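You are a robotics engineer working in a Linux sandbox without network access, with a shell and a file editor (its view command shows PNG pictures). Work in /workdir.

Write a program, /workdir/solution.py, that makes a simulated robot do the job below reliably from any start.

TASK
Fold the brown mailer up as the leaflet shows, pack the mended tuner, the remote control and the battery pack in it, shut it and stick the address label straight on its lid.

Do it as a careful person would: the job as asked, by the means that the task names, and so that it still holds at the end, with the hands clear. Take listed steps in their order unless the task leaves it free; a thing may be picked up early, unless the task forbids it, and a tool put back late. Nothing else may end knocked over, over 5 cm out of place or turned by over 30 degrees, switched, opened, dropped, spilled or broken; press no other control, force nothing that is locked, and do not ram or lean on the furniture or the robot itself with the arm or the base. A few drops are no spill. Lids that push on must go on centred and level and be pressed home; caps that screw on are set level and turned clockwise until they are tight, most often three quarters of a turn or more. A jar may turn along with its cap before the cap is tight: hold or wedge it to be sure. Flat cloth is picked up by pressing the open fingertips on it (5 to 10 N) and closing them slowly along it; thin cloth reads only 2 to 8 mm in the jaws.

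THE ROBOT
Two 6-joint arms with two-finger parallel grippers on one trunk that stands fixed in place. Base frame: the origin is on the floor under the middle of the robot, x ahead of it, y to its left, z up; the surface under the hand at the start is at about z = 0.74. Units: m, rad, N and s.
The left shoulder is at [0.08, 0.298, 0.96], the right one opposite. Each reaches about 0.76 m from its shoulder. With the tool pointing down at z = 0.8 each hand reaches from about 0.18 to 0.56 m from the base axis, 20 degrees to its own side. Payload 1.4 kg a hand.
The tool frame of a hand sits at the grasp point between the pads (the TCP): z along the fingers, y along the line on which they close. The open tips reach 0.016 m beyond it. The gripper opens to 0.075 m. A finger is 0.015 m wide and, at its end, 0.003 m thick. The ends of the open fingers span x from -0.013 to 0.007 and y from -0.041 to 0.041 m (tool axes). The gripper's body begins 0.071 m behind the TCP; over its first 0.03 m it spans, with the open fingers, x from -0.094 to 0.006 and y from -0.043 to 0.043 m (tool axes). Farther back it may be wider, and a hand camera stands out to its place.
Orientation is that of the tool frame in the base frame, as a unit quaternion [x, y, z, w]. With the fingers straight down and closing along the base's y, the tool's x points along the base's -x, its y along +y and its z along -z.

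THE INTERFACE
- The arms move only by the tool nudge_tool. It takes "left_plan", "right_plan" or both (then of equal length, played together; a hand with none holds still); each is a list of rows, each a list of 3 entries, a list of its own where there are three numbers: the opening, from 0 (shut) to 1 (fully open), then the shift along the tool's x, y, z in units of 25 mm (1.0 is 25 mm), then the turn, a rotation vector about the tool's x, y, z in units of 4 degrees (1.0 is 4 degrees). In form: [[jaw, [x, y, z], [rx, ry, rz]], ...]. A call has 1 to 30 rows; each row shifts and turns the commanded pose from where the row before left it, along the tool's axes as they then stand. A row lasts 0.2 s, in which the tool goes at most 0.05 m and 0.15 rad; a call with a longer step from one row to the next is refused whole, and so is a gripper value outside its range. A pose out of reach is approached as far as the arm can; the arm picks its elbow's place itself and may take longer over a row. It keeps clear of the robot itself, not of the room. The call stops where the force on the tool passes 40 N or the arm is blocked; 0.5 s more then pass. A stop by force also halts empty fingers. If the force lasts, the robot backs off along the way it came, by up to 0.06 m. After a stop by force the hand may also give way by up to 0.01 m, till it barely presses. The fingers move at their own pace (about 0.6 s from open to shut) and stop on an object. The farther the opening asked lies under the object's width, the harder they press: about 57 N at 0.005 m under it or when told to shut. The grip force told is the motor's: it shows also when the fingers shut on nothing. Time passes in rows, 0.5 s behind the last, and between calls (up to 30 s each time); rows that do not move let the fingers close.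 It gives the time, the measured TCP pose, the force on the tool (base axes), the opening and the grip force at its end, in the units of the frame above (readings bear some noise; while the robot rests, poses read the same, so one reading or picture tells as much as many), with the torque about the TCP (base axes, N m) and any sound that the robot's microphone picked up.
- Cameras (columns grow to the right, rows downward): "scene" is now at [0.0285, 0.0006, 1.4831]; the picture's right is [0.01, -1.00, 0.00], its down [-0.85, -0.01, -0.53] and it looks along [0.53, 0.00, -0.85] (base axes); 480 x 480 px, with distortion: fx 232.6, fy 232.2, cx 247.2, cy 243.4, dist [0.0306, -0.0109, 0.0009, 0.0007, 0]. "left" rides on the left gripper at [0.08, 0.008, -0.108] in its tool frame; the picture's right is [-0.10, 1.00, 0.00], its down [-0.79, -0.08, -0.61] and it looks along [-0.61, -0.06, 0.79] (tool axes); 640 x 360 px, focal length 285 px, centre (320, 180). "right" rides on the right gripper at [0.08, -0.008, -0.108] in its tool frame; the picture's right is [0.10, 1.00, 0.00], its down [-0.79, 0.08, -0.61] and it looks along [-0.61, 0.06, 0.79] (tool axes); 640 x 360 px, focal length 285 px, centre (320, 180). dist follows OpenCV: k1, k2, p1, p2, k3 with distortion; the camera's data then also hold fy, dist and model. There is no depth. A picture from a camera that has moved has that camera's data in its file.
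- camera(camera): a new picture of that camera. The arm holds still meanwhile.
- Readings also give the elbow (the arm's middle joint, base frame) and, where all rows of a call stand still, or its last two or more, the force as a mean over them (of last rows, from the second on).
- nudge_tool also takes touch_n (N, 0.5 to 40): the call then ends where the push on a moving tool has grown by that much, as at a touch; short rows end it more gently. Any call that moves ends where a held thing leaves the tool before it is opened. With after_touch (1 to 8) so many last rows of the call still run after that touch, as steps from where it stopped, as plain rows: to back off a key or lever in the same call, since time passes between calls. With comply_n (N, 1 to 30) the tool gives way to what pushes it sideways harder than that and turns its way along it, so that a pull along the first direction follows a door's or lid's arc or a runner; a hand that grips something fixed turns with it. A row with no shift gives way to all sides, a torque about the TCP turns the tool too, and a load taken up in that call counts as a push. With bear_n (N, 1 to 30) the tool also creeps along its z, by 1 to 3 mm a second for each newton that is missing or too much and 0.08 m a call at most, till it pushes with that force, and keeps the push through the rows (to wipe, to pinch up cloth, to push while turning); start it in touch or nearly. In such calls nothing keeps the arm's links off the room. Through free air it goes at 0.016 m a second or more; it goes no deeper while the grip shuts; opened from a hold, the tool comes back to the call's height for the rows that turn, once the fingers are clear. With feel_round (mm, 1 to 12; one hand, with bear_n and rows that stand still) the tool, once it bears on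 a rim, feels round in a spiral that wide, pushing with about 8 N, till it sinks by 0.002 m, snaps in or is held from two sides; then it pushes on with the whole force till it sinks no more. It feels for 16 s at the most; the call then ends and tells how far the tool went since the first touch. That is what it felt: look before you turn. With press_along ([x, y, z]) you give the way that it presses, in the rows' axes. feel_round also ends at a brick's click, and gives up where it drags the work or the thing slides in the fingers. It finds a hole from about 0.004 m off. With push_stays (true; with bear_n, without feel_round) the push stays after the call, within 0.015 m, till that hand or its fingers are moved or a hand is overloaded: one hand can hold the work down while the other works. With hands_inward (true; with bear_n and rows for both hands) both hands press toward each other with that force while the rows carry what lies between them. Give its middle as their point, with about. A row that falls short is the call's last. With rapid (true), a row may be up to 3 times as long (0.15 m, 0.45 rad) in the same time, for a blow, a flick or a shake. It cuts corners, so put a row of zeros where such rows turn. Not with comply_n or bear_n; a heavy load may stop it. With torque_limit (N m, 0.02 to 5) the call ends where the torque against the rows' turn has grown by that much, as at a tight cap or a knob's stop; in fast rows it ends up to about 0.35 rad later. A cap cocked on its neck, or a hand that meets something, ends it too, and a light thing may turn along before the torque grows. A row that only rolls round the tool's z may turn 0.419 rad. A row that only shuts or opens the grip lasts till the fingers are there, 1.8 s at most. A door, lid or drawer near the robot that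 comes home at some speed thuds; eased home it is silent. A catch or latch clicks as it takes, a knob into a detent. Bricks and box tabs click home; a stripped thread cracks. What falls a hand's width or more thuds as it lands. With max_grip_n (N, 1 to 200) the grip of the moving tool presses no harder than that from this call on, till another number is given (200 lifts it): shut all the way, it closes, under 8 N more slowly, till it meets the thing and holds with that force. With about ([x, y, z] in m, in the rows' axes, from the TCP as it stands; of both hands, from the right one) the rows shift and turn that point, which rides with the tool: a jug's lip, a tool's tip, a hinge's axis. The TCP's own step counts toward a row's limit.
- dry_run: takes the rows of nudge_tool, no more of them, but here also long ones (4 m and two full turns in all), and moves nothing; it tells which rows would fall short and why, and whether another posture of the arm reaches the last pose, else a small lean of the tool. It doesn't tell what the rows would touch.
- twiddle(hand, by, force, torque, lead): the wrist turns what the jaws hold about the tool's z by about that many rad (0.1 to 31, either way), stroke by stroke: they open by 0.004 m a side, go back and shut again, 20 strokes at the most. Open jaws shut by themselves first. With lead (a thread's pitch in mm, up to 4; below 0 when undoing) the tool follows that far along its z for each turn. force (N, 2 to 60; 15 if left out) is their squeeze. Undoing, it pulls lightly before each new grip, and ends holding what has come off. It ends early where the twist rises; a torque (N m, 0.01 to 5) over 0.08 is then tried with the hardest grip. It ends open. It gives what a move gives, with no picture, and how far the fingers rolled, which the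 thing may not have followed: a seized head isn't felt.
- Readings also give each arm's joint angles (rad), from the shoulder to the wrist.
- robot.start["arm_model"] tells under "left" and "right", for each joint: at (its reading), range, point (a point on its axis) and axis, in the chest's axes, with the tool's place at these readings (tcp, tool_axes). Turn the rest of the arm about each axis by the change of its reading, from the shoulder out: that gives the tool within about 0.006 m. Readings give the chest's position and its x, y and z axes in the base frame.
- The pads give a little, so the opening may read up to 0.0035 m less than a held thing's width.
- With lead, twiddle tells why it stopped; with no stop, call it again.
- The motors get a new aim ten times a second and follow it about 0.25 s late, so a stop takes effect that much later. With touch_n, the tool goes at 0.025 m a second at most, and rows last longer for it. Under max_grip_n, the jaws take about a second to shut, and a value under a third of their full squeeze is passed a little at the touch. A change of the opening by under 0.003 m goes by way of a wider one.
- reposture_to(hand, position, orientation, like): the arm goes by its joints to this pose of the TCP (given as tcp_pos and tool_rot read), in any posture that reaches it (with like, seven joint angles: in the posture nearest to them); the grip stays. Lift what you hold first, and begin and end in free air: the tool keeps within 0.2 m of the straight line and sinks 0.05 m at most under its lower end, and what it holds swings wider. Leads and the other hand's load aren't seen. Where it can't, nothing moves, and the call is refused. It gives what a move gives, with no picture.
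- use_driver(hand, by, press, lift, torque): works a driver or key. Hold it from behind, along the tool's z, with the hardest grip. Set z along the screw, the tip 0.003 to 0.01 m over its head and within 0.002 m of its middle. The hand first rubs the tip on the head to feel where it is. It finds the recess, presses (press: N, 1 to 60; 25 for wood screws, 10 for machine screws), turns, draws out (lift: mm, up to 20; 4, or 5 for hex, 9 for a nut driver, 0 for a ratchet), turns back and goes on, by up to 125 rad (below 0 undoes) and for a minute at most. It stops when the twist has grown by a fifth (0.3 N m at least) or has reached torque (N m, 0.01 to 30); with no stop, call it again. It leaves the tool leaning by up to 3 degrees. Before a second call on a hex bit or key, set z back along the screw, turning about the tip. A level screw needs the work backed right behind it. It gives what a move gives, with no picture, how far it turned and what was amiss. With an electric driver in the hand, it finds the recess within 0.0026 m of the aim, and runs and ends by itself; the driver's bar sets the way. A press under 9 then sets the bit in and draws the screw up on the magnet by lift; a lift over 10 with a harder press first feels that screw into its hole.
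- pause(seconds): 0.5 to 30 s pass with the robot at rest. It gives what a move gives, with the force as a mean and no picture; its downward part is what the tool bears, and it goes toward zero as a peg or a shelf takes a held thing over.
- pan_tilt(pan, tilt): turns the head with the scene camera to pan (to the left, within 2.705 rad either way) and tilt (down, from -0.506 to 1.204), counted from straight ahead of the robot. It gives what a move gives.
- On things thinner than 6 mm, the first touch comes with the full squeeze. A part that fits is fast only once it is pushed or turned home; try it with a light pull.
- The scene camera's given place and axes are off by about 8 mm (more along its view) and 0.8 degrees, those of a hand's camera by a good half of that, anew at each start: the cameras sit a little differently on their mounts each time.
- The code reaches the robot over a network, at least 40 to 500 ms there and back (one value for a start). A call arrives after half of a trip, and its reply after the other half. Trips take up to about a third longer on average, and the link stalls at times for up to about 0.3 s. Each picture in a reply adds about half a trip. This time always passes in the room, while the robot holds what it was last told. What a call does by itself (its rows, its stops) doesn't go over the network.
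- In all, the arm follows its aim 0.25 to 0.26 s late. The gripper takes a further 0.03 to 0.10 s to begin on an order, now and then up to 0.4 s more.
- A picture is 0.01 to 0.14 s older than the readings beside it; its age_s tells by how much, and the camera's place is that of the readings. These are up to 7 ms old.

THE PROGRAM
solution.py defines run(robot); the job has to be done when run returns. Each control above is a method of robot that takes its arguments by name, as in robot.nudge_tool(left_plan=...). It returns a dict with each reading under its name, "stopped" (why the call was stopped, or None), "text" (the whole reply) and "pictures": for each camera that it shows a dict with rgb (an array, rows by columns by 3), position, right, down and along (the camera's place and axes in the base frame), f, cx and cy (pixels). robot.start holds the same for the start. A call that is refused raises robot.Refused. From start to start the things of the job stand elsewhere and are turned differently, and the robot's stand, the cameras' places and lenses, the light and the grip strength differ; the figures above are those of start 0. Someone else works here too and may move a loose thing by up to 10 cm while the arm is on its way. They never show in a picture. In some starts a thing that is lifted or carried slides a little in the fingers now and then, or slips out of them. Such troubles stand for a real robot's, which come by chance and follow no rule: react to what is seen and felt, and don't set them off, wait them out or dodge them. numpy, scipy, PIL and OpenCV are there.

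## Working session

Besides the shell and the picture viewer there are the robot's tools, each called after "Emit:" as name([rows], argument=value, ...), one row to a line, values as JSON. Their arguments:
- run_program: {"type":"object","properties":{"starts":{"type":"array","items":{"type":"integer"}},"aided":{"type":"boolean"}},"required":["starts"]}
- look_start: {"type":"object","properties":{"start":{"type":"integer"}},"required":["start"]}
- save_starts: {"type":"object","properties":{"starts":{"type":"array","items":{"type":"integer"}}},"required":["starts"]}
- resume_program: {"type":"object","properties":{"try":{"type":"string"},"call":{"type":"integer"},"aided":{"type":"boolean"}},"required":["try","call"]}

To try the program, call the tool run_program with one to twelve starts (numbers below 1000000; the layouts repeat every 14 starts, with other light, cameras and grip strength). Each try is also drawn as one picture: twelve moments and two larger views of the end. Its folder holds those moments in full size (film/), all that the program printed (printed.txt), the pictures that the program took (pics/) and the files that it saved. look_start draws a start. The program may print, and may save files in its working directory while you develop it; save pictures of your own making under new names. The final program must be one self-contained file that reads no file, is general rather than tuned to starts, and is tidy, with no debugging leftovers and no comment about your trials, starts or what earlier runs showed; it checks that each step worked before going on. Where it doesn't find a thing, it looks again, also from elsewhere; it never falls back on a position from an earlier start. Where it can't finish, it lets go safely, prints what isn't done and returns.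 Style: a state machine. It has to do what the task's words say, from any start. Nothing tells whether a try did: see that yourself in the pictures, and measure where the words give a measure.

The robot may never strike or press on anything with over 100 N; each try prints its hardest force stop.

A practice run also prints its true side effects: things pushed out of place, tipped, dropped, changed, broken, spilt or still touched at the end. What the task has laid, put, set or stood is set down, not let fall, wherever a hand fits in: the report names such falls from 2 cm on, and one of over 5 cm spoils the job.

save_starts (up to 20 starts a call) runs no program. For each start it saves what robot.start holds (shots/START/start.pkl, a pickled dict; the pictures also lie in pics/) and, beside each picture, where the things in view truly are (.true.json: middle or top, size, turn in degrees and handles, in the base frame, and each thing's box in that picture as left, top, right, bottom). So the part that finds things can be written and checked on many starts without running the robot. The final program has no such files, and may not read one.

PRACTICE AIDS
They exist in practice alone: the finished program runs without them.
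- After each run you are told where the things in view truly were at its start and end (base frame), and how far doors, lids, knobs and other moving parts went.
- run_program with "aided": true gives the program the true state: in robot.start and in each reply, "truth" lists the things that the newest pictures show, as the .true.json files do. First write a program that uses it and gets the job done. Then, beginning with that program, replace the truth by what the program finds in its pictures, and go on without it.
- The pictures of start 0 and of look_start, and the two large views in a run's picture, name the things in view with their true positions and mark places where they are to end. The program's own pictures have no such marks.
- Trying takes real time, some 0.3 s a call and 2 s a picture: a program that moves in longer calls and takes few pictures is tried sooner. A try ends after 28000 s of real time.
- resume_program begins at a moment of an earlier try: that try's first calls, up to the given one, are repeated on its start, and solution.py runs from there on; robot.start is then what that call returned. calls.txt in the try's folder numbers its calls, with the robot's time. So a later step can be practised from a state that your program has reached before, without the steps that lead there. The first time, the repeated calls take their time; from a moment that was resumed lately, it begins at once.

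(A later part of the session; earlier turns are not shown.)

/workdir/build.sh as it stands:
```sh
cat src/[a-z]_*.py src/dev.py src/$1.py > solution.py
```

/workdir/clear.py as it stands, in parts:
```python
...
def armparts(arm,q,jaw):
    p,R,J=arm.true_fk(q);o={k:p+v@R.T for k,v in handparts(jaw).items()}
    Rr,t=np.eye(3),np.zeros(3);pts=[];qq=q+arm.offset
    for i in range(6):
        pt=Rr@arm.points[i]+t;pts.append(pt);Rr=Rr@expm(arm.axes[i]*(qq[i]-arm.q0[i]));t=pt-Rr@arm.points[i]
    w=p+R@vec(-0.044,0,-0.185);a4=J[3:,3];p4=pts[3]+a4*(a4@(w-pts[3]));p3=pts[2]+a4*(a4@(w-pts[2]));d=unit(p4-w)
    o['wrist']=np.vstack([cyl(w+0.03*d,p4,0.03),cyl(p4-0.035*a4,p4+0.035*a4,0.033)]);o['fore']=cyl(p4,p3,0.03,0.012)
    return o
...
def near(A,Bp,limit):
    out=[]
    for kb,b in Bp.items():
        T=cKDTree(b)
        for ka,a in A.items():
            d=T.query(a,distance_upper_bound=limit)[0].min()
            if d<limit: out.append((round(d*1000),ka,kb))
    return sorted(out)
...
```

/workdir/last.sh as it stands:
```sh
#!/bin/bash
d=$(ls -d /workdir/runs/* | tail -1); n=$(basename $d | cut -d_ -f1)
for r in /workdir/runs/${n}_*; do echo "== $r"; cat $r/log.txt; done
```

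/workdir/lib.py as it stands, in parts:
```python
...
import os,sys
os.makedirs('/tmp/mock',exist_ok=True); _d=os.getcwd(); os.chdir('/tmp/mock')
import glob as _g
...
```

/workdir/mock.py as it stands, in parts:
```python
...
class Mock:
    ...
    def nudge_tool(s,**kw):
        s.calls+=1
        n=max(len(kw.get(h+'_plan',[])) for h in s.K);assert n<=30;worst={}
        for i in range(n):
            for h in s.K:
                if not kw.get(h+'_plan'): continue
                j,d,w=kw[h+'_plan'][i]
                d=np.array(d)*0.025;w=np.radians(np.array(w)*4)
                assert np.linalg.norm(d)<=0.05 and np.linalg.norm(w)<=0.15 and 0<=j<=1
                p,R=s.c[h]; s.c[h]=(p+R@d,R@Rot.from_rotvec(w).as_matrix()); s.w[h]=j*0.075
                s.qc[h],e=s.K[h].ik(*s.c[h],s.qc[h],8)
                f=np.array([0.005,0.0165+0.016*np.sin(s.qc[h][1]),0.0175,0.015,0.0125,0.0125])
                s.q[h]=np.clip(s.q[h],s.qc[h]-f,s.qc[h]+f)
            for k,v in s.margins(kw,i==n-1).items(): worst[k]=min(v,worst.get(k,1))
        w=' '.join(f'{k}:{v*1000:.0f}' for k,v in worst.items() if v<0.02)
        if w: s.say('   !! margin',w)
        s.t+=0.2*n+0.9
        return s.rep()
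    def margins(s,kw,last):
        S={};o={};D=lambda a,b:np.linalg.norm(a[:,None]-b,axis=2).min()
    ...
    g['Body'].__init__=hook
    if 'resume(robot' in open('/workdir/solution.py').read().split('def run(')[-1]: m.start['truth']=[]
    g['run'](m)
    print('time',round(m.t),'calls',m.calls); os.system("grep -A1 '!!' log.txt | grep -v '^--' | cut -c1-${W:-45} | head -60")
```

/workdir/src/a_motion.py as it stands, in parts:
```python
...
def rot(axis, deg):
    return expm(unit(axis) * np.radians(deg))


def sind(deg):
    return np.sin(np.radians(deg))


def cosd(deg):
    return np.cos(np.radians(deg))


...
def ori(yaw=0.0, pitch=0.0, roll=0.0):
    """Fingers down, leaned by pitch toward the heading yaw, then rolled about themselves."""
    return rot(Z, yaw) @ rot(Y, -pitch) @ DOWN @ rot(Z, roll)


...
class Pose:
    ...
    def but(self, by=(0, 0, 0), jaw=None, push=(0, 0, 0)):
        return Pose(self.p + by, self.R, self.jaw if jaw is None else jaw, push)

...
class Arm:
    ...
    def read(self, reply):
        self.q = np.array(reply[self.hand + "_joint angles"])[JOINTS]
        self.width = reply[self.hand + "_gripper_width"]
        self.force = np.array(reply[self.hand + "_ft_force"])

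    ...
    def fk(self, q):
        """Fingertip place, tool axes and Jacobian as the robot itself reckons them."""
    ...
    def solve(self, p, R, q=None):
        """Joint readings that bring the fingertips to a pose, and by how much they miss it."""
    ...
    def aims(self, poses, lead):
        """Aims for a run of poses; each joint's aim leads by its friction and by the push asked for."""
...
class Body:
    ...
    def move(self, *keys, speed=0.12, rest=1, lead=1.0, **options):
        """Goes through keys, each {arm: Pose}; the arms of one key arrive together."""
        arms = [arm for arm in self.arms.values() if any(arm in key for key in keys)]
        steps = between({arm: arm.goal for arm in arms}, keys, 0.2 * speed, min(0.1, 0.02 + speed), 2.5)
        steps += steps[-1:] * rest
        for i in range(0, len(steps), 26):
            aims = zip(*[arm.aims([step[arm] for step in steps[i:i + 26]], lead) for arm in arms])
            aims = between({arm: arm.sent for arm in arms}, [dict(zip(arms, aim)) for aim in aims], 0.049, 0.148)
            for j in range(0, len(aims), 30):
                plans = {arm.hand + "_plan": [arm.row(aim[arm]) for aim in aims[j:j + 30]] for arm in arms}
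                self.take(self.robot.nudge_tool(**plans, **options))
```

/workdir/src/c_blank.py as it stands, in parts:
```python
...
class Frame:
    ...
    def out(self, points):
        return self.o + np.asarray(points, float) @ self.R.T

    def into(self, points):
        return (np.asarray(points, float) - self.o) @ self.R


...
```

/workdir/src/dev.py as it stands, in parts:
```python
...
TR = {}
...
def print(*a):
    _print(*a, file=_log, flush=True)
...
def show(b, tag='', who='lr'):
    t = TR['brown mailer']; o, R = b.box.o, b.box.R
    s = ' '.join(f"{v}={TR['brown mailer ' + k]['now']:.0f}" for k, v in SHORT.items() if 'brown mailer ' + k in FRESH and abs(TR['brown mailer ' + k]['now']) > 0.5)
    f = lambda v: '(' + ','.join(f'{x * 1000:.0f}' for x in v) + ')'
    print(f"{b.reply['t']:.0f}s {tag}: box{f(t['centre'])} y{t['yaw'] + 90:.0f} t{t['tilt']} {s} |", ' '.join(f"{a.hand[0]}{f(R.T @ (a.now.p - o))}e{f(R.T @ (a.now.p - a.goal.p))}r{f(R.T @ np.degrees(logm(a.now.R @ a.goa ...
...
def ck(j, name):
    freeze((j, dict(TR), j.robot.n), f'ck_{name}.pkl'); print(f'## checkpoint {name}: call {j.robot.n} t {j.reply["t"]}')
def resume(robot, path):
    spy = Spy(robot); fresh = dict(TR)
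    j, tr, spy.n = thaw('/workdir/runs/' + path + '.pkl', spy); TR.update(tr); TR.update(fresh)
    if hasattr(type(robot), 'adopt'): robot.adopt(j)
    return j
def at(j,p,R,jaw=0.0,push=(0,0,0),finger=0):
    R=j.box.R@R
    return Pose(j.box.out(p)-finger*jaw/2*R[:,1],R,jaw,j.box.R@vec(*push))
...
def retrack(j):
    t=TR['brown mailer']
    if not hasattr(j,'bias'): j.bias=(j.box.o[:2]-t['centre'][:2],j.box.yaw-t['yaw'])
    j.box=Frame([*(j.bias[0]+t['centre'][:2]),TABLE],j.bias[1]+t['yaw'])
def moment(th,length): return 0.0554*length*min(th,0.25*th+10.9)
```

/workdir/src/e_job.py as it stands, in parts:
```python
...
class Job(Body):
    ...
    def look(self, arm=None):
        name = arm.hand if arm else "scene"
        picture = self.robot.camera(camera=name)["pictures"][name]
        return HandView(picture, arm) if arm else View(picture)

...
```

```bash
cd /workdir && bash last.sh
```

```text
== /workdir/runs/026_start12
75s == (4, 0, 8, 6) down: box(396,-3,742) y-2 t0  | r(-96,-133,3)e(-1,-2,-0)r(-0,0,-0)F(1,0,11)
77s in: box(396,-2,742) y-2 t0  | r(-95,-120,4)e(-0,4,1)r(1,0,-0)F(-1,-9,3)
78s arc10: box(396,-2,742) y-2 t0 rfe=8 | r(-95,-119,12)e(-0,4,-1)r(1,0,-0)F(1,-7,-2)
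81s wait: box(396,-2,742) y-2 t0 rfe=8 | 
86s == (4, 0, 4, 4) down: box(396,-2,742) y-2 t0  | r(-97,-133,2)e(-2,-1,-0)r(-0,0,-0)F(1,-0,9)
88s in: box(396,-2,742) y-2 t0  | r(-97,-121,4)e(-2,2,1)r(0,1,-0)F(-3,-6,3)
89s arc10: box(396,-2,742) y-2 t0 rfe=9 | r(-96,-121,13)e(-1,2,0)r(0,1,-0)F(-0,-4,-3)
91s wait: box(396,-2,742) y-2 t0 rfe=9 | 
96s == (4, 0, 2.5, 2) down: box(396,-2,742) y-2 t0  | r(-98,-132,3)e(-3,-1,0)r(-0,0,0)F(-1,1,8)
97s in: box(396,-2,742) y-2 t0  | r(-96,-125,3)e(-1,-1,1)r(-0,1,-0)F(-2,-3,4)
98s arc10: box(396,-2,742) y-2 t0  | r(-89,-115,17)e(6,7,4)r(1,-1,-0)F(0,-2,-2)
101s wait: box(396,-2,742) y-2 t0  | 
106s == (8, 0, 8, 6) down: box(396,-2,742) y-2 t0  | r(-98,-134,5)e(-3,-2,-0)r(-0,0,0)F(-0,1,12)
108s in: box(396,-2,742) y-2 t0  | r(-96,-120,7)e(-1,3,2)r(0,0,-0)F(-3,-8,2)
109s arc10: box(396,-2,742) y-2 t0 rfe=9 | r(-96,-120,16)e(-1,3,0)r(1,0,-0)F(-1,-8,-3)
112s wait: box(396,-2,742) y-2 t0 rfe=9 | 
116s == (8, 0, 4, 4) down: box(396,-2,742) y-2 t0  | r(-97,-134,5)e(-2,-3,0)r(-1,0,-0)F(0,0,9)
118s in: box(396,-2,742) y-2 t0  | r(-96,-122,6)e(-1,2,1)r(0,1,-0)F(-4,-5,4)
119s arc10: box(396,-2,742) y-2 t0  | r(-94,-117,17)e(1,6,2)r(1,0,-0)F(0,-2,-2)
122s wait: box(396,-2,742) y-2 t0  | 
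126s == (15, 0, 4, 4) down: box(396,-2,742) y-2 t0  | r(-97,-134,11)e(-2,-2,1)r(-0,0,0)F(1,1,10)
128s in: box(396,-2,742) y-2 t0  | r(-96,-123,12)e(-1,2,2)r(0,1,-0)F(-2,-5,3)
130s arc10: box(396,-2,742) y-2 t0 rfe=8 | r(-96,-122,21)e(-1,2,0)r(0,1,-0)F(0,-4,-4)
132s wait: box(396,-2,742) y-2 t0 rfe=9 | 
137s == (25, 0, 4, 4) down: box(396,-2,742) y-2 t0  | r(-98,-136,17)e(-3,-2,1)r(-1,1,0)F(2,-0,10)
139s in: box(396,-2,742) y-2 t0  | r(-95,-126,18)e(0,1,2)r(0,0,-0)F(-2,-5,4)
140s arc10: box(396,-2,742) y-2 t0 rfe=1 | r(-92,-113,35)e(3,13,9)r(3,-0,0)F(1,-1,-1)
143s wait: box(396,-2,742) y-2 t0 rfe=1 | 
148s == (4, -15, 4, 4) down: box(396,-2,742) y-2 t0 rfe=1 | r(-95,-132,4)e(0,-1,2)r(-0,-0,0)F(2,0,10)
150s in: box(396,-2,742) y-2 t0 rfe=1 | r(-95,-121,5)e(0,2,3)r(0,0,-0)F(-0,-5,4)
151s arc10: box(396,-2,742) y-2 t0 rfe=9 | r(-95,-121,14)e(0,2,1)r(0,0,-0)F(0,-4,-3)
154s wait: box(396,-2,742) y-2 t0 rfe=10 | 
158s == (8, -8, 6, 4) down: box(396,-2,742) y-2 t0  | r(-98,-133,6)e(-3,-2,1)r(-0,0,0)F(-1,1,10)
160s in: box(396,-2,742) y-2 t0  | r(-97,-121,8)e(-2,3,3)r(0,1,-1)F(-4,-7,2)
162s arc10: box(396,-2,742) y-2 t0 rfe=9 | r(-96,-120,17)e(-1,3,2)r(1,1,-1)F(-1,-6,-4)
164s wait: box(396,-2,742) y-2 t0 rfe=9 | 
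```

```bash
cd /workdir
cat > src/exp15.py <<'E'
def run(robot):
    j=resume(robot,'024_start12/ck_std');retrack(j)
    L,R=j.left,j.right
    def edge(th,r=0.070,F=0,T=0,down=0,dz=0):
        return at(j,(-0.064-r*cosd(th),-0.113,r*sind(th)+dz),rot(Y,-tilt)@ori(90,pitch),0.05,(F*cosd(th)+T*sind(th),0,-F*sind(th)+T*cosd(th)-down),1)
    hold=at(j,(0.005,-0.055,0.003),ori(-80,35))
    j.move({L:hold.but(0.03*Z)},{L:hold.but(0.012*Z)},speed=0.2);j.move({L:hold},{L:hold.but(push=-12*Z)},speed=0.025)
    for tilt,pitch,F,D,ths in ((6,5,6,4,(10,)),(6,12,6,4,(10,)),(6,5,8,4,(10,20,30,40))):
        retrack(j)
        j.move({R:edge(0,0.077,dz=0.03)},{R:edge(0,0.077,dz=0.012)},speed=0.15)
        j.move({R:edge(0,0.077)},{R:edge(0,0.077,down=D)},speed=0.025);show(j,f'== {tilt,pitch,F,D} down','r')
        j.move({R:edge(0,F=F+2,down=D)},{R:edge(0,F=F,down=2)},speed=0.025);show(j,'in','r')
        for th in ths:
            j.move({R:edge(th,F=F,T=moment(th,0.2)/0.07)},speed=0.03);show(j,f'arc{th}','r')
        j.move({R:edge(th-3,0.085)},speed=0.1);show(j,'free','')
E
bash build.sh exp15 && python3 mock.py 12
```

```text
   !! margin arms:3 hand-arm:19
   !! margin arms:10
   !! margin arms:-19 hand-arm:5
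13s == (6, 5, 6, 4) down: box(396,-3,742) y-2
   !! margin arms:-0
15s in: box(396,-3,742) y-2 t0  | r(-70,-100,
   !! margin arms:4
17s arc10: box(396,-3,742) y-2 t0  | r(-68,-9
   !! margin arms:17
18s free: box(396,-3,742) y-2 t0  | 
   !! margin arms:-3 hand-arm:14
34s in: box(396,-3,742) y-2 t0  | r(-57,-96,1
   !! margin arms:1 hand-arm:14
36s arc10: box(396,-3,742) y-2 t0  | r(-55,-9
   !! margin arms:0 hand-arm:13
38s arc20: box(396,-3,742) y-2 t0  | r(-52,-9
   !! margin arms:0 hand-arm:13
39s arc30: box(396,-3,742) y-2 t0  | r(-48,-9
   !! margin arms:0 hand-arm:10
41s arc40: box(396,-3,742) y-2 t0  | r(-43,-9
   !! margin arms:8
43s free: box(396,-3,742) y-2 t0  | 
time 43 calls 20
```

```bash
cd /workdir && sed -i 's/(0.005,-0.055,0.003),ori(-80,35)/(0.01,-0.035,0.003),ori(-88,35)/; s/((6,5,6,4,(10,)),(6,12,6,4,(10,)),(6,5,8,4,/((6,8,6,4,(10,)),(6,15,6,4,(10,)),(6,10,8,4,/' src/exp15.py && bash build.sh exp15 && python3 mock.py 12 | grep margin | tr -d '\n'
```

```text
   !! margin arms:17   !! margin arms:9
```

Emit:
resume_program(try="024_start12", call=33, aided=true)

```text
start 12: the program ran to its end; ended at 104 s after 20 calls; force stops 2, the hardest at 40 N; side effects: parcel is still touched; picture: runs/027_start12/film.png
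truly, at the start (base frame, m): brown mailer middle [0.362, -0.005, 0.741], turned -93.0 degrees; mended tuner middle [0.496, 0.295, 0.749], turned -1.0 degrees; brown mailer inside top [0.366, -0.006, 0.743], turned -93.0 degrees; remote control middle [0.332, 0.303, 0.748], turned -89.0 degrees; battery pack middle [0.663, 0.245, 0.748], turned -66.0 degrees; address label middle [0.358, -0.433, 0.815], turned -68.0 degrees; brown mailer left inner wall middle [0.374, 0.213, 0.741], turned to 0.0 degrees (shut 90.0, open 0.0); brown mailer left wall top middle [0.372, 0.174, 0.741], turned to 0.0 degrees (shut 90.0, open 0.0); brown mailer right outer wall middle [0.354, -0.145, 0.741], turned to 0.0 degrees (shut 90.0, open 0.0); brown mailer right front ear middle [0.256, -0.129, 0.741], turned to -0.0 degrees (shut 90.0, open 0.0); brown mailer left outer wall middle [0.37, 0.134, 0.741], turned to 0.0 degrees (shut 90.0, open 0.0); brown mailer right wall top middle [0.352, -0.185, 0.741], turned to 0.0 degrees (shut 90.0, open 0.0); brown mailer front wall middle [0.262, 0.0, 0.741], turned to 0.0 degrees (shut 90.0, open 0.0); brown mailer left front ear middle [0.27, 0.129, 0.741], turned to -0.0 degrees (shut 90.0, open 0.0); brown mailer right inner wall middle [0.35, -0.224, 0.741], turned to 0.0 degrees (shut 90.0, open 0.0); brown mailer right back ear middle [0.454, -0.14, 0.741], turned to 0.0 degrees (shut 90.0, open 0.0)
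truly, at the end (base frame, m): brown mailer middle [0.386, 0.009, 0.741], turned -93.0 degrees; mended tuner middle [0.496, 0.295, 0.749], turned -1.0 degrees; brown mailer inside top [0.39, 0.008, 0.743], turned -93.0 degrees; remote control middle [0.332, 0.303, 0.748], turned -89.0 degrees; battery pack middle [0.663, 0.245, 0.748], turned -66.0 degrees; brown mailer right front ear middle [0.281, -0.116, 0.741], turned to 0.0 degrees (shut 90.0, open 0.0); brown mailer front wall middle [0.286, 0.013, 0.741], turned to 0.0 degrees (shut 90.0, open 0.0); brown mailer back wall middle [0.487, 0.004, 0.742], turned to 0.0 degrees (shut 90.0, open 0.0); brown mailer right outer wall middle [0.38, -0.131, 0.742], turned to 0.0 degrees (shut 90.0, open 0.0); brown mailer right back ear middle [0.48, -0.124, 0.742], turned to 0.0 degrees (shut 90.0, open 0.0); brown mailer left outer wall middle [0.392, 0.148, 0.741], turned to -0.0 degrees (shut 90.0, open 0.0); brown mailer left front ear middle [0.293, 0.142, 0.742], turned to 0.1 degrees (shut 90.0, open 0.0); brown mailer left back ear middle [0.491, 0.133, 0.742], turned to 0.2 degrees (shut 90.0, open 0.0); brown mailer lid middle [0.585, 0.0, 0.742], turned to -0.0 degrees (shut 90.0, open 0.0); brown mailer left wall top middle [0.394, 0.188, 0.742], turned to 0.1 degrees (shut 90.0, open 0.0); brown mailer right lid wing middle [0.58, -0.12, 0.742], turned to 0.1 degrees (shut 90.0, open 0.0)
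truly, parts that move: brown mailer left inner wall turns from 90 (shut) to 0 (open) degrees: 0 at the start, 0 to 0 on the way, -0 at the end; brown mailer left wall top turns from 90 (shut) to 0 (open) degrees: 0 at the start, 0 to 0.2 on the way, 0.1 at the end; brown mailer right outer wall turns from 90 (shut) to 0 (open) degrees: 0 at the start, 0 to 0.4 on the way, 0 at the end; brown mailer right front ear turns from 90 (shut) to 0 (open) degrees: -0 at the start, -0 to -0 on the way, 0 at the end; brown mailer left outer wall turns from 90 (shut) to 0 (open) degrees: 0 at the start, 0 to 0.1 on the way, -0 at the end; brown mailer right wall top turns from 90 (shut) to 0 (open) degrees: 0 at the start, 0 to 0.1 on the way, 0 at the end; brown mailer front wall turns from 90 (shut) to 0 (open) degrees: 0 at the start, 0 to 0.2 on the way, 0 at the end; brown mailer left front ear turns from 90 (shut) to 0 (open) degrees: -0 at the start, -0 to 0.1 on the way, 0.1 at the end
```

```bash
cd /workdir && bash last.sh
```

```text
== /workdir/runs/027_start12
   !! stopped in row 6 (right hand): the force on the tool passed its limit at 40 N (the readings are from after the stop) (hand on the other arm); the commanded pose is now the measured one
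78s == (6, 8, 6, 4) down: box(375,0,741) y-3 t0  | r(-65,-112,46)e(51,1,43)r(3,-12,-10)F(-1,-3,7)
   !! stopped in row 4 (right hand): the force on the tool passed its limit at 40 N (the readings are from after the stop) (hand on the other arm); the commanded pose is now the measured one
80s in: box(380,6,741) y-3 t0  | r(-57,-102,44)e(52,11,41)r(5,-13,-9)F(0,-0,4)
81s arc10: box(381,7,741) y-3 t0  | r(-54,-105,46)e(55,8,31)r(2,-12,-5)F(-2,-7,6)
83s free: box(380,7,741) y-3 t0  | 
86s == (6, 15, 6, 4) down: box(380,7,742) y-3 t0  | r(-125,-118,2)e(-9,-5,-0)r(-1,1,0)F(-2,-0,12)
88s in: box(383,8,741) y-3 t0  | r(-111,-117,3)e(-2,-4,0)r(-1,-0,-0)F(-9,-2,6)
90s arc10: box(383,8,741) y-3 t0  | r(-79,-98,29)e(29,15,14)r(3,-6,-1)F(-1,1,-1)
91s free: box(383,8,741) y-3 t0  | 
94s == (6, 10, 8, 4) down: box(383,8,742) y-3 t0  | r(-125,-118,2)e(-8,-5,-1)r(-1,1,0)F(-1,1,9)
96s in: box(386,9,742) y-3 t0  | r(-112,-118,3)e(-3,-5,0)r(-1,0,-0)F(-12,-1,6)
98s arc10: box(386,9,741) y-3 t0  | r(-67,-94,33)e(42,19,18)r(4,-9,-1)F(0,0,-1)
99s arc20: box(386,9,741) y-3 t0  | r(-62,-93,41)e(43,20,15)r(3,-9,-1)F(-1,1,-3)
100s arc30: box(386,9,741) y-3 t0  | r(-58,-97,50)e(42,16,12)r(3,-9,-0)F(-0,-0,-3)
102s arc40: box(386,9,741) y-3 t0  | r(-52,-101,58)e(41,12,11)r(2,-9,-1)F(-1,0,-2)
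104s free: box(386,9,741) y-3 t0  | 
```

```bash
cd /workdir
python3 - <<'E'
s=open('mock.py').read()
s=s.replace("        s.t+=0.2*n+0.9\n","        s.t+=0.2*n+0.9\n        for h in s.K: s.q[h]=s.j.arms[h].q_goal.copy()\n")
s=s.replace("    if 'resume(robot'","""    sys.path.insert(0,'/workdir');import clear
    mv=g['Body'].move;aims=g['Arm'].aims;rec={}
    def aims2(a,poses,lead):
        q=a.q_goal
        for p in poses: q=a.solve(p.p,p.R,q)[0];rec.setdefault(a,[]).append((q,p.jaw))
        return aims(a,poses,lead)
    def move(j,*k,**o):
        rec.clear();r=mv(j,*k,**o);n=max(len(v) for v in rec.values());worst=(99,)
        for i in sorted(set(list(range(0,n,2))+[n-1])):
            st=[rec[a][i] if a in rec else (a.q_goal,a.goal.jaw) for a in j.arms.values()]
            if np.linalg.norm(np.subtract(*[a.fk(q)[0] for a,(q,w) in zip(j.arms.values(),st)]))>0.4: continue
            c=clear.near(*[{k:v[::2] for k,v in clear.armparts(a,q,w).items()} for a,(q,w) in zip(j.arms.values(),st)],0.025)
            if c: worst=min(worst,c[0]+(f'{i+1}/{n}',))
        if worst[0]<99: m.say('   !! hands',*worst)
        return r
    g['Body'].move=move;g['Arm'].aims=aims2
    if 'resume(robot'""")
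s=s.replace("""os.system("grep -A1 '!!' log.txt | grep -v '^--' | cut -c1-${W:-45} | head -60")""","""out=[]
    for l in open('log.txt'):
        if '!!' in l: out.append(l.strip()[3:60].replace('margin ',''))
        elif out: print(l.split(':')[0].strip()[:30],'<-','; '.join(out));out=[]
    if out: print('end <-','; '.join(out))""")
open('mock.py','w').write(s)
s=open('lib.py').read()
s=s.replace("os.makedirs('/tmp/mock',exist_ok=True); _d=os.getcwd(); os.chdir('/tmp/mock')","os.makedirs('/tmp/lib',exist_ok=True); _d=os.getcwd(); os.chdir('/tmp/lib')")
open('lib.py','w').write(s)
E
cat > src/exp16.py <<'E'
def run(robot):
    j=resume(robot,'024_start12/ck_std');retrack(j)
    L,R=j.left,j.right
    def ear(th,r=0.0605,F=0,T=0,down=0,dz=0):
        return at(j,(-0.092,-0.1005-r*cosd(th),r*sind(th)+dz),rot(X,6)@ori(0,-5),0.06,(0,F*cosd(th)+T*sind(th),-F*sind(th)+T*cosd(th)-down),-1)
    hold=at(j,(-0.085,0.05,0.003),ori(-90,15,-60))
    j.move({L:hold.but(0.03*Z),R:ear(0,0.068,dz=0.03)},{L:hold.but(0.012*Z),R:ear(0,0.068,dz=0.012)},speed=0.2)
    j.move({L:hold,R:ear(0,0.068)},{L:hold.but(push=-12*Z),R:ear(0,0.068,down=5)},{R:ear(0,F=10,down=5)},{R:ear(0,F=10,down=1)},speed=0.025);show(j,'in')
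    for th in (12,24,35):
        j.move({R:ear(th,F=10,T=moment(th,0.068)/0.06)},speed=0.04);show(j,f'arc{th}','r')
    j.move({R:ear(35,T=1.2)},{R:ear(30,0.075),L:hold},{L:hold.but(0.02*Z)},speed=0.08);retrack(j);show(j,'free','')
    def edge(th,r=0.070,F=0,T=0,down=0,dz=0):
        return at(j,(-0.064-r*cosd(th),-0.121,r*sind(th)+dz),rot(Y,-10)@ori(90,15+th/5),0.04,(F*cosd(th)+T*sind(th),0,-F*sind(th)+T*cosd(th)-down),1)
    hold=at(j,(0.015,0.06,0.003),ori(-80,25))
    j.move({L:hold.but(0.03*Z),R:R.goal.but(0.02*Z)},{R:edge(0,0.08,dz=0.04)},{L:hold.but(0.012*Z),R:edge(0,0.08,dz=0.012)},speed=0.2)
    j.move({L:hold,R:edge(0,0.08)},{L:hold.but(push=-15*Z),R:edge(0,0.08,down=2)},{R:edge(0,F=6,down=2)},{R:edge(0,F=5)},speed=0.025);show(j,'in')
    for th in (10,20,30,45):
        j.move({R:edge(th,F=5-th/20,T=moment(th,0.2)/0.07)},speed=0.04);show(j,f'arc{th}','r')
    j.move({R:edge(th)},{R:edge(25,0.085)},speed=0.08);show(j,'free','');ck(j,'B')
E
bash build.sh exp15 && python3 mock.py 12;bash build.sh exp16 && python3 mock.py 12
```

```text
time 43 calls 20
13s == (6, 8, 6, 4) down <- arms:17; hands 2 f+ plate 15/16; hands 2 f+ plate 1/9; arms:9; hands 0 f- f- 7/14
41s arc40 <- hands 21 plate f- 3/4
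time 34 calls 14
26s in <- rbody:13; rbody:7
```

Emit:
resume_program(try="024_start12", call=33, aided=true)

```text
start 12: the program ran to its end; ended at 98 s after 14 calls; force stops 0; side effects: parcel is still touched; picture: runs/028_start12/film.png
truly, at the start (base frame, m): brown mailer middle [0.362, -0.005, 0.741], turned -93.0 degrees; mended tuner middle [0.496, 0.295, 0.749], turned -1.0 degrees; brown mailer inside top [0.366, -0.006, 0.743], turned -93.0 degrees; remote control middle [0.332, 0.303, 0.748], turned -89.0 degrees; battery pack middle [0.663, 0.245, 0.748], turned -66.0 degrees; address label middle [0.358, -0.433, 0.815], turned -68.0 degrees; brown mailer left inner wall middle [0.374, 0.213, 0.741], turned to 0.0 degrees (shut 90.0, open 0.0); brown mailer left wall top middle [0.372, 0.174, 0.741], turned to 0.0 degrees (shut 90.0, open 0.0); brown mailer right outer wall middle [0.354, -0.145, 0.741], turned to 0.0 degrees (shut 90.0, open 0.0); brown mailer right front ear middle [0.256, -0.129, 0.741], turned to -0.0 degrees (shut 90.0, open 0.0); brown mailer left outer wall middle [0.37, 0.134, 0.741], turned to 0.0 degrees (shut 90.0, open 0.0); brown mailer right wall top middle [0.352, -0.185, 0.741], turned to 0.0 degrees (shut 90.0, open 0.0); brown mailer front wall middle [0.262, 0.0, 0.741], turned to 0.0 degrees (shut 90.0, open 0.0); brown mailer left front ear middle [0.27, 0.129, 0.741], turned to -0.0 degrees (shut 90.0, open 0.0); brown mailer right inner wall middle [0.35, -0.224, 0.741], turned to 0.0 degrees (shut 90.0, open 0.0); brown mailer right back ear middle [0.454, -0.14, 0.741], turned to 0.0 degrees (shut 90.0, open 0.0)
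truly, at the end (base frame, m): brown mailer middle [0.397, -0.003, 0.741], turned -91.0 degrees; mended tuner middle [0.496, 0.295, 0.749], turned -1.0 degrees; brown mailer inside top [0.401, -0.003, 0.743], turned -91.0 degrees; remote control middle [0.332, 0.303, 0.748], turned -89.0 degrees; battery pack middle [0.663, 0.245, 0.748], turned -66.0 degrees; address label middle [0.358, -0.433, 0.815], turned -68.0 degrees; brown mailer right front ear middle [0.294, -0.129, 0.742], turned to 0.1 degrees (shut 90.0, open 0.0); brown mailer left outer wall middle [0.4, 0.137, 0.741], turned to 0.0 degrees (shut 90.0, open 0.0); brown mailer left back ear middle [0.499, 0.124, 0.742], turned to 0.0 degrees (shut 90.0, open 0.0); brown mailer back wall middle [0.498, -0.005, 0.741], turned to 0.0 degrees (shut 90.0, open 0.0); brown mailer left wall top middle [0.401, 0.177, 0.742], turned to 0.2 degrees (shut 90.0, open 0.0); brown mailer left front ear middle [0.301, 0.129, 0.742], turned to 0.0 degrees (shut 90.0, open 0.0); brown mailer front wall middle [0.297, 0.0, 0.742], turned to 0.1 degrees (shut 90.0, open 0.0); brown mailer right outer wall middle [0.393, -0.143, 0.742], turned to 0.1 degrees (shut 90.0, open 0.0); brown mailer left inner wall middle [0.402, 0.216, 0.742], turned to -0.0 degrees (shut 90.0, open 0.0); brown mailer right inner wall middle [0.391, -0.222, 0.742], turned to -0.0 degrees (shut 90.0, open 0.0)
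truly, parts that move: brown mailer left inner wall turns from 90 (shut) to 0 (open) degrees: 0 at the start, 0 to 0 on the way, -0 at the end; brown mailer left wall top turns from 90 (shut) to 0 (open) degrees: 0 at the start, 0 to 0.2 on the way, 0.2 at the end; brown mailer right outer wall turns from 90 (shut) to 0 (open) degrees: 0 at the start, 0 to 0.1 on the way, 0.1 at the end; brown mailer right front ear turns from 90 (shut) to 0 (open) degrees: -0 at the start, -0 to 0.1 on the way, 0.1 at the end; brown mailer left outer wall turns from 90 (shut) to 0 (open) degrees: 0 at the start, 0 to 0 on the way, 0 at the end; brown mailer right wall top turns from 90 (shut) to 0 (open) degrees: 0 at the start, 0 to 0.1 on the way, 0.1 at the end; brown mailer front wall turns from 90 (shut) to 0 (open) degrees: 0 at the start, 0 to 0.1 on the way, 0.1 at the end; brown mailer left front ear turns from 90 (shut) to 0 (open) degrees: -0 at the start, -0 to -0 on the way, 0 at the end
```

```bash
cd /workdir && bash last.sh
```

```text
== /workdir/runs/028_start12
72s in: box(396,-2,742) y-2 t0  | l(-87,51,3)e(-2,1,0)r(0,-0,-0)F(-0,2,19) r(-92,-126,6)e(0,5,2)r(1,1,-0)F(-3,-11,4)
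74s arc12: box(396,-2,742) y-2 t0  | r(-83,-98,23)e(9,32,7)r(7,-1,-0)F(0,-1,-2)
75s arc24: box(396,-2,742) y-2 t0  | r(-74,-79,35)e(18,47,8)r(11,-3,-0)F(0,-1,-2)
76s arc35: box(396,-2,742) y-2 t0  | r(-76,-79,41)e(16,41,3)r(9,-3,-0)F(1,0,-3)
79s free: box(396,-2,742) y-2 t0  | 
92s in: box(396,-2,741) y-2 t0  | l(15,60,4)e(-0,0,1)r(0,-0,0)F(-1,-1,21) r(-122,-124,6)e(-8,-3,3)r(-1,2,-1)F(-11,-2,11)
93s arc10: box(397,-3,741) y-1 t0  | r(-88,-111,28)e(25,10,13)r(2,-5,-0)F(2,3,-1)
94s arc20: box(397,-3,741) y-1 t0  | r(-78,-109,43)e(33,12,16)r(2,-7,-1)F(2,2,-3)
95s arc30: box(397,-3,741) y-1 t0  | r(-72,-108,54)e(33,13,16)r(2,-7,-1)F(-0,0,-3)
97s arc45: box(397,-3,741) y-1 t0  | r(-60,-109,70)e(34,12,17)r(2,-8,-1)F(-0,1,-2)
98s free: box(397,-3,741) y-1 t0  | 
## checkpoint B: call 47 t 98.4
```

```bash
cd /workdir && sed -i 's/min(0.1, 0.02 + speed), 2.5)/min(0.1, 0.02 + speed), min(2.5, 40 * speed))/' src/a_motion.py && cat > src/exp17.py <<'E'
def run(robot):
    j=resume(robot,'024_start12/ck_std');retrack(j)
    L,R=j.left,j.right
    def edge(th,r=0.073,F=0,T=0,down=0,dz=0):
        return at(j,(-0.064-r*cosd(th),-0.045,r*sind(th)+dz+0.006*sind(abs(pitch))),rot(Y,-tilt)@ori(90,pitch),jaw,(F*cosd(th)+T*sind(th),0,-F*sind(th)+T*cosd(th)-down),1)
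    def tip():
        n=R.now;p=j.box.into(n.p+jaw/2*n.R[:,1])*1000;return f'({p[0]:.1f},{p[2]:.1f}|{R.force[0]:.0f},{R.force[2]:.0f})'
    hold=at(j,(0.025,0.07,0.003),ori(-80,28))
    j.move({L:hold.but(0.03*Z)},{L:hold.but(0.012*Z)},speed=0.2);j.move({L:hold},{L:hold.but(push=-15*Z)},speed=0.025)
    for jaw,tilt,pitch,proto in ((.075,5,0,1),(.075,5,0,2),(.075,5,0,3),(.075,5,8,1),(.075,5,8,2),(.075,12,0,1),(.075,12,0,2),(.075,12,8,3)):
        retrack(j);s=''
        j.move({R:edge(0,0.078,dz=0.03)},{R:edge(0,0.078,dz=0.008)},speed=0.15)
        j.move({R:edge(0,0.078)},speed=0.02);s+=tip()
        j.move({R:edge(0,0.078,down=8)},speed=0.05);s+=tip()
        if proto==1:
            j.move({R:edge(0,0.078)},speed=0.05);s+=tip()
            j.move({R:edge(0)},{R:edge(0,F=2)},speed=0.006);s+=tip()
            j.move({R:edge(0,F=2,down=8)},speed=0.04);s+=tip()
        if proto==2:
            j.move({R:edge(0,0.078)},{R:edge(0,F=1)},{R:edge(0,F=1,down=8)},{R:edge(0,F=2)},{R:edge(0,F=2,down=8)},speed=0.04);s+=tip()
        if proto==3:
            j.move({R:edge(0,0.078,down=3)},speed=0.05);s+=tip()
            j.move({R:edge(0,down=3)},{R:edge(0,F=6,down=3)},speed=0.006);s+=tip()
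        j.move({R:edge(0,F=6,down=8)},speed=0.04);s+=tip()
        j.move({R:edge(0,F=6)},speed=0.04);s+=tip()
        for th in (3,7,12):
            j.move({R:edge(th,F=6,T=moment(th,0.2)/0.073)},speed=0.03);s+=f" {TR['brown mailer front wall']['now']}"+tip()
        print(jaw,tilt,pitch,proto,s)
        j.move({R:edge(12,0.085)},speed=0.1)
E
bash build.sh exp17 && python3 mock.py 12
```

```text
time 188 calls 92
0.075 5 0 1 (-141.2,0.5|0,0)(- <- hands 4 plate plate 9/14
0.075 5 0 3 (-142.7,0.5|0,0)(- <- arms:19
```

```bash
cd /workdir && sed -i 's/^    hold=at(j,(0.025,0.07,0.003),ori(-80,28))/&;jaw,tilt,pitch=.075,5,0;j.move({R:edge(0,0.078,dz=0.03)},speed=0.2)/' src/exp17.py && bash build.sh exp17 && python3 mock.py 12
```

```text
time 189 calls 93
0.075 5 0 3 (-142.7,0.5|0,0)(- <- arms:19
```

Emit:
resume_program(try="024_start12", call=33, aided=true)

```text
start 12: the program ran to its end; ended at 232 s after 93 calls; force stops 0; side effects: parcel is still touched; picture: runs/029_start12/film.png
truly, at the start (base frame, m): brown mailer middle [0.362, -0.005, 0.741], turned -93.0 degrees; mended tuner middle [0.496, 0.295, 0.749], turned -1.0 degrees; brown mailer inside top [0.366, -0.006, 0.743], turned -93.0 degrees; remote control middle [0.332, 0.303, 0.748], turned -89.0 degrees; battery pack middle [0.663, 0.245, 0.748], turned -66.0 degrees; address label middle [0.358, -0.433, 0.815], turned -68.0 degrees; brown mailer left inner wall middle [0.374, 0.213, 0.741], turned to 0.0 degrees (shut 90.0, open 0.0); brown mailer left wall top middle [0.372, 0.174, 0.741], turned to 0.0 degrees (shut 90.0, open 0.0); brown mailer right outer wall middle [0.354, -0.145, 0.741], turned to 0.0 degrees (shut 90.0, open 0.0); brown mailer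 right front ear middle [0.256, -0.129, 0.741], turned to -0.0 degrees (shut 90.0, open 0.0); brown mailer left outer wall middle [0.37, 0.134, 0.741], turned to 0.0 degrees (shut 90.0, open 0.0); brown mailer right wall top middle [0.352, -0.185, 0.741], turned to 0.0 degrees (shut 90.0, open 0.0); brown mailer front wall middle [0.262, 0.0, 0.741], turned to 0.0 degrees (shut 90.0, open 0.0); brown mailer left front ear middle [0.27, 0.129, 0.741], turned to -0.0 degrees (shut 90.0, open 0.0); brown mailer right inner wall middle [0.35, -0.224, 0.741], turned to 0.0 degrees (shut 90.0, open 0.0); brown mailer right back ear middle [0.454, -0.14, 0.741], turned to 0.0 degrees (shut 90.0, open 0.0)
truly, at the end (base frame, m): brown mailer middle [0.428, -0.009, 0.741], turned -77.0 degrees; mended tuner middle [0.496, 0.295, 0.749], turned -1.0 degrees; brown mailer inside top [0.432, -0.008, 0.743], turned -77.0 degrees; remote control middle [0.332, 0.303, 0.748], turned -89.0 degrees; battery pack middle [0.663, 0.245, 0.748], turned -66.0 degrees; brown mailer front wall middle [0.33, -0.031, 0.742], turned to 1.0 degrees (shut 90.0, open 0.0); brown mailer left outer wall middle [0.396, 0.128, 0.741], turned to 0.0 degrees (shut 90.0, open 0.0); brown mailer right front ear middle [0.361, -0.157, 0.742], turned to 0.0 degrees (shut 90.0, open 0.0); brown mailer left back ear middle [0.495, 0.139, 0.742], turned to 0.1 degrees (shut 90.0, open 0.0); brown mailer left wall top middle [0.387, 0.166, 0.742], turned to 0.2 degrees (shut 90.0, open 0.0); brown mailer back wall middle [0.526, 0.014, 0.741], turned to 0.0 degrees (shut 90.0, open 0.0); brown mailer left front ear middle [0.302, 0.094, 0.742], turned to 0.0 degrees (shut 90.0, open 0.0); brown mailer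 left inner wall middle [0.378, 0.205, 0.742], turned to -0.0 degrees (shut 90.0, open 0.0); brown mailer right outer wall middle [0.46, -0.145, 0.742], turned to 0.1 degrees (shut 90.0, open 0.0); brown mailer left lid wing middle [0.595, 0.153, 0.742], turned to 0.0 degrees (shut 90.0, open 0.0); brown mailer lid middle [0.622, 0.036, 0.742], turned to 0.0 degrees (shut 90.0, open 0.0)
truly, parts that move: brown mailer left inner wall turns from 90 (shut) to 0 (open) degrees: 0 at the start, 0 to 0 on the way, -0 at the end; brown mailer left wall top turns from 90 (shut) to 0 (open) degrees: 0 at the start, 0 to 0.2 on the way, 0.2 at the end; brown mailer right outer wall turns from 90 (shut) to 0 (open) degrees: 0 at the start, 0 to 0.1 on the way, 0.1 at the end; brown mailer right front ear turns from 90 (shut) to 0 (open) degrees: -0 at the start, -0 to -0 on the way, 0 at the end; brown mailer left outer wall turns from 90 (shut) to 0 (open) degrees: 0 at the start, 0 to 0.1 on the way, 0 at the end; brown mailer right wall top turns from 90 (shut) to 0 (open) degrees: 0 at the start, 0 to 0.1 on the way, 0.1 at the end; brown mailer front wall turns from 90 (shut) to 0 (open) degrees: 0 at the start, 0 to 9.1 on the way, 1 at the end; brown mailer left front ear turns from 90 (shut) to 0 (open) degrees: -0 at the start, -0 to -0 on the way, 0 at the end
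```

```bash
cd /workdir && bash last.sh
```

```text
== /workdir/runs/029_start12
0.075 5 0 1 (-142.5,1.6|-0,6)(-144.2,0.9|1,14)(-142.7,2.1|-0,-2)(-137.2,1.5|-5,4)(-137.8,0.6|-1,13)(-136.4,0.8|-8,10)(-131.7,2.6|-6,-3) 1.0(-130.7,4.0|-4,-2) 4.3(-129.2,8.2|-5,-3) 0.4(-99.1,23.1|-1,-2)
0.075 5 0 2 (-142.3,1.5|1,7)(-143.1,0.8|3,12)(-136.1,0.8|-2,13)(-134.6,0.7|-5,13)(-132.1,2.5|-5,-2) 0.9(-130.9,3.3|-4,-3) 4.2(-130.3,7.7|-4,-4) 7.4(-127.3,11.8|-5,-4)
0.075 5 0 3 (-144.1,2.0|-1,5)(-144.9,0.6|0,14)(-143.9,1.4|1,3)(-139.9,1.9|-8,8)(-139.8,1.2|-9,10)(-132.1,2.5|-6,-2) 0.1(-132.1,2.6|-6,-3) 4.0(-130.8,7.7|-5,-3) 0.5(-96.5,24.3|0,-2)
0.075 5 8 1 (-144.1,2.2|-0,6)(-144.8,1.3|1,14)(-140.2,3.8|-1,-2)(-138.1,2.7|-5,4)(-139.7,1.5|-2,12)(-137.4,1.8|-9,11)(-131.9,3.1|-4,-1) 0.3(-127.9,4.0|-6,-2) 0.3(-96.3,19.6|1,-2) 0.3(-96.4,21.2|-2,-3)
0.075 5 8 2 (-144.7,1.9|0,6)(-145.0,1.3|0,13)(-135.6,1.3|-2,12)(-133.8,1.9|-8,12)(-131.2,2.7|-3,-1) 0.1(-126.1,5.0|-5,-3) 0.1(-97.3,19.6|0,-3) 0.1(-97.1,21.2|-2,-4)
0.075 12 0 1 (-144.5,2.0|-1,7)(-146.4,0.6|0,14)(-137.9,4.1|1,-2)(-135.1,2.0|-4,3)(-136.3,1.0|-1,13)(-134.4,1.4|-9,10)(-131.7,3.0|-3,-2) 0.5(-129.9,3.7|-5,-4) 0.9(-98.8,21.0|0,-2) 0.9(-94.0,26.9|-1,-3)
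0.075 12 0 2 (-143.6,1.6|1,5)(-144.3,1.0|2,14)(-136.0,0.6|-2,12)(-133.5,1.4|-8,10)(-130.9,2.9|-4,-3) 1.4(-129.7,3.7|-4,-4) 4.2(-128.0,7.6|-5,-3) 9.1(-125.6,13.6|-4,-5)
0.075 12 8 3 (-145.4,2.1|-0,7)(-147.3,1.1|2,12)(-145.6,2.2|1,-0)(-131.7,3.7|-4,-1)(-132.1,2.0|-6,10)(-129.5,3.8|-3,-3) 1.5(-129.3,5.3|-4,-4) 1.0(-89.0,27.9|0,-2) 1.0(-86.1,31.8|-1,-3)
```

```bash
cd /workdir && cat > src/exp17.py <<'E'
def run(robot):
    j=resume(robot,'024_start12/ck_std');retrack(j)
    L,R=j.left,j.right
    def edge(th,r=0.073,F=0,T=0,down=0,dz=0):
        return at(j,(-0.064-r*cosd(th),-0.045,r*sind(th)+dz+0.006*sind(abs(pitch))),rot(Y,-tilt)@ori(90,pitch),jaw,(F*cosd(th)+T*sind(th),0,-F*sind(th)+T*cosd(th)-down),1)
    def tip():
        n=R.now;p=j.box.into(n.p+jaw/2*n.R[:,1])*1000;return f" {TR['brown mailer front wall']['now']}({p[0]:.1f},{p[2]:.1f}|{R.force[0]:.0f},{R.force[2]:.0f})"
    hold=at(j,(0.025,0.07,0.003),ori(-80,28));jaw,tilt,pitch=.075,5,0;j.move({R:edge(0,0.078,dz=0.03)},speed=0.2)
    j.move({L:hold.but(0.03*Z)},{L:hold.but(0.012*Z)},speed=0.2);j.move({L:hold},{L:hold.but(push=-15*Z)},speed=0.025)
    for tilt,pitch,F in ((4,0,2.5),(4,0,4),(8,0,2.5),(8,0,4),(14,0,2.5),(14,0,4),(8,-5,2.5),(8,-5,4),(8,5,2.5),(8,5,4)):
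        retrack(j);s=''
        j.move({R:edge(0,0.077,dz=0.03)},{R:edge(0,0.077,dz=0.008)},speed=0.15)
        j.move({R:edge(0,0.077)},speed=0.02)
        j.move({R:edge(0,F=1)},{R:edge(0,F=1,down=7)},{R:edge(0,F=2)},{R:edge(0,F=2,down=7)},{R:edge(0,F=F,down=7)},speed=0.04);s+=tip()
        j.move({R:edge(0,F=F)},speed=0.04);s+=tip()
        if F==4: j.look(R)
        for th in (5,9,14):
            j.move({R:edge(th,F=F,T=moment(th,0.2)/0.073)},speed=0.03);s+=tip()
        print(tilt,pitch,F,s)
        j.move({R:edge(12,0.085)},speed=0.1)
E
bash build.sh exp17 && python3 mock.py 12
```

```text
time 168 calls 83
8 -5 2.5  0.0(-137.7,1.0|0,0)  <- arms:19; arms:19; arms:17; arms:15
8 -5 4  0.0(-138.2,1.0|0,0) 0. <- arms:19; arms:17; arms:16; arms:15; arms:13
```

Emit:
resume_program(try="024_start12", call=33, aided=true)

```text
start 12: the program ran to its end; ended at 215 s after 88 calls; force stops 0; side effects: parcel is still touched; picture: runs/030_start12/film.png
truly, at the start (base frame, m): brown mailer middle [0.362, -0.005, 0.741], turned -93.0 degrees; mended tuner middle [0.496, 0.295, 0.749], turned -1.0 degrees; brown mailer inside top [0.366, -0.006, 0.743], turned -93.0 degrees; remote control middle [0.332, 0.303, 0.748], turned -89.0 degrees; battery pack middle [0.663, 0.245, 0.748], turned -66.0 degrees; address label middle [0.358, -0.433, 0.815], turned -68.0 degrees; brown mailer left inner wall middle [0.374, 0.213, 0.741], turned to 0.0 degrees (shut 90.0, open 0.0); brown mailer left wall top middle [0.372, 0.174, 0.741], turned to 0.0 degrees (shut 90.0, open 0.0); brown mailer right outer wall middle [0.354, -0.145, 0.741], turned to 0.0 degrees (shut 90.0, open 0.0); brown mailer right front ear middle [0.256, -0.129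, 0.741], turned to -0.0 degrees (shut 90.0, open 0.0); brown mailer left outer wall middle [0.37, 0.134, 0.741], turned to 0.0 degrees (shut 90.0, open 0.0); brown mailer right wall top middle [0.352, -0.185, 0.741], turned to 0.0 degrees (shut 90.0, open 0.0); brown mailer front wall middle [0.262, 0.0, 0.741], turned to 0.0 degrees (shut 90.0, open 0.0); brown mailer left front ear middle [0.27, 0.129, 0.741], turned to -0.0 degrees (shut 90.0, open 0.0); brown mailer right inner wall middle [0.35, -0.224, 0.741], turned to 0.0 degrees (shut 90.0, open 0.0); brown mailer right back ear middle [0.454, -0.14, 0.741], turned to 0.0 degrees (shut 90.0, open 0.0)
truly, at the end (base frame, m): brown mailer middle [0.404, -0.005, 0.741], turned -88.0 degrees; mended tuner middle [0.496, 0.295, 0.749], turned -1.0 degrees; brown mailer inside top [0.408, -0.005, 0.743], turned -88.0 degrees; remote control middle [0.332, 0.303, 0.748], turned -89.0 degrees; battery pack middle [0.663, 0.245, 0.748], turned -66.0 degrees; address label middle [0.358, -0.433, 0.815], turned -68.0 degrees; brown mailer front wall middle [0.304, -0.009, 0.742], turned to 0.0 degrees (shut 90.0, open 0.0); brown mailer left outer wall middle [0.399, 0.135, 0.742], turned to 0.0 degrees (shut 90.0, open 0.0); brown mailer right front ear middle [0.309, -0.137, 0.742], turned to 0.0 degrees (shut 90.0, open 0.0); brown mailer left back ear middle [0.499, 0.127, 0.742], turned to 0.0 degrees (shut 90.0, open 0.0); brown mailer left wall top middle [0.398, 0.174, 0.742], turned to 0.2 degrees (shut 90.0, open 0.0); brown mailer back wall middle [0.505, -0.002, 0.741], turned to 0.0 degrees (shut 90.0, open 0.0); brown mailer left front ear middle [0.301, 0.12, 0.741], turned to 0.0 degrees (shut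 90.0, open 0.0); brown mailer left inner wall middle [0.397, 0.214, 0.742], turned to -0.0 degrees (shut 90.0, open 0.0); brown mailer right outer wall middle [0.408, -0.145, 0.742], turned to -0.0 degrees (shut 90.0, open 0.0); brown mailer left lid wing middle [0.6, 0.121, 0.742], turned to 0.0 degrees (shut 90.0, open 0.0)
truly, parts that move: brown mailer left inner wall turns from 90 (shut) to 0 (open) degrees: 0 at the start, 0 to 0 on the way, -0 at the end; brown mailer left wall top turns from 90 (shut) to 0 (open) degrees: 0 at the start, 0 to 0.2 on the way, 0.2 at the end; brown mailer right outer wall turns from 90 (shut) to 0 (open) degrees: 0 at the start, 0 to 0 on the way, -0 at the end; brown mailer right front ear turns from 90 (shut) to 0 (open) degrees: -0 at the start, -0 to -0 on the way, 0 at the end; brown mailer left outer wall turns from 90 (shut) to 0 (open) degrees: 0 at the start, 0 to 0.1 on the way, 0 at the end; brown mailer right wall top turns from 90 (shut) to 0 (open) degrees: 0 at the start, 0 to 0.1 on the way, 0.1 at the end; brown mailer front wall turns from 90 (shut) to 0 (open) degrees: 0 at the start, 0 to 10.4 on the way, 0 at the end; brown mailer left front ear turns from 90 (shut) to 0 (open) degrees: -0 at the start, -0 to -0 on the way, 0 at the end
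```

```bash
cd /workdir && bash last.sh; ls runs/030*/pics
```

```text
== /workdir/runs/030_start12
4 0 2.5  0.0(-138.4,1.0|-2,11) 0.1(-134.1,2.2|-2,-2) 2.4(-134.3,5.3|-3,-4) 0.8(-121.7,15.4|-0,-1) 0.8(-116.2,23.1|0,-2)
4 0 4  0.7(-139.0,1.1|-4,13) 0.8(-133.5,2.7|-3,-2) 2.7(-133.2,5.1|-4,-3) 5.7(-132.9,9.3|-2,-3) 0.0(-110.1,24.7|-1,-2)
8 0 2.5  0.0(-135.5,1.1|-1,13) 0.1(-134.7,2.3|-3,-2) 1.8(-134.3,4.9|-3,-3) 0.9(-121.2,16.1|-0,-2) 0.9(-117.0,22.5|1,-2)
8 0 4  0.9(-139.1,1.0|-4,14) 0.9(-134.2,2.6|-4,-2) 3.0(-133.6,5.2|-4,-4) 6.9(-132.9,10.6|-4,-4) 10.4(-130.9,15.5|-3,-5)
14 0 2.5  0.0(-136.1,1.8|-1,15) 0.1(-134.5,3.0|-2,-2) 1.2(-127.5,9.7|0,-2) 1.2(-122.2,16.2|-0,-3) 1.2(-117.6,22.7|-1,-2)
14 0 4  1.2(-135.5,1.6|-5,14) 1.2(-133.5,3.2|-2,-2) 2.8(-133.5,5.2|-3,-3) 6.2(-133.0,9.4|-3,-5) 10.3(-130.6,15.5|-3,-5)
8 -5 2.5  0.0(-136.0,2.0|-1,11) 0.1(-134.8,3.0|-2,-2) 2.0(-134.5,6.1|-4,-4) 0.9(-121.3,17.0|1,-2) 0.9(-117.2,22.1|-2,-2)
8 -5 4  0.9(-139.4,1.9|-4,14) 0.9(-134.0,3.0|-4,-2) 1.5(-133.8,4.3|-4,-2) 6.2(-132.8,10.5|-2,-4) 9.8(-130.8,14.8|-4,-5)
8 5 2.5  0.0(-143.2,1.3|-3,14) 0.0(-134.4,2.3|-2,-2) 1.8(-133.8,5.4|-2,-4) 1.0(-120.2,17.1|0,-3) 1.0(-114.7,22.6|0,-2)
8 5 4  1.0(-140.5,1.2|-4,13) 1.1(-133.3,2.3|-5,-1) 1.9(-132.8,4.5|-3,-4) 5.7(-132.3,8.9|-3,-4) 9.7(-130.2,14.5|-4,-4)
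065_right.json
065_right.png
086_right.json
086_right.png
106_right.json
106_right.png
126_right.json
126_right.png
145_right.json
145_right.png
```

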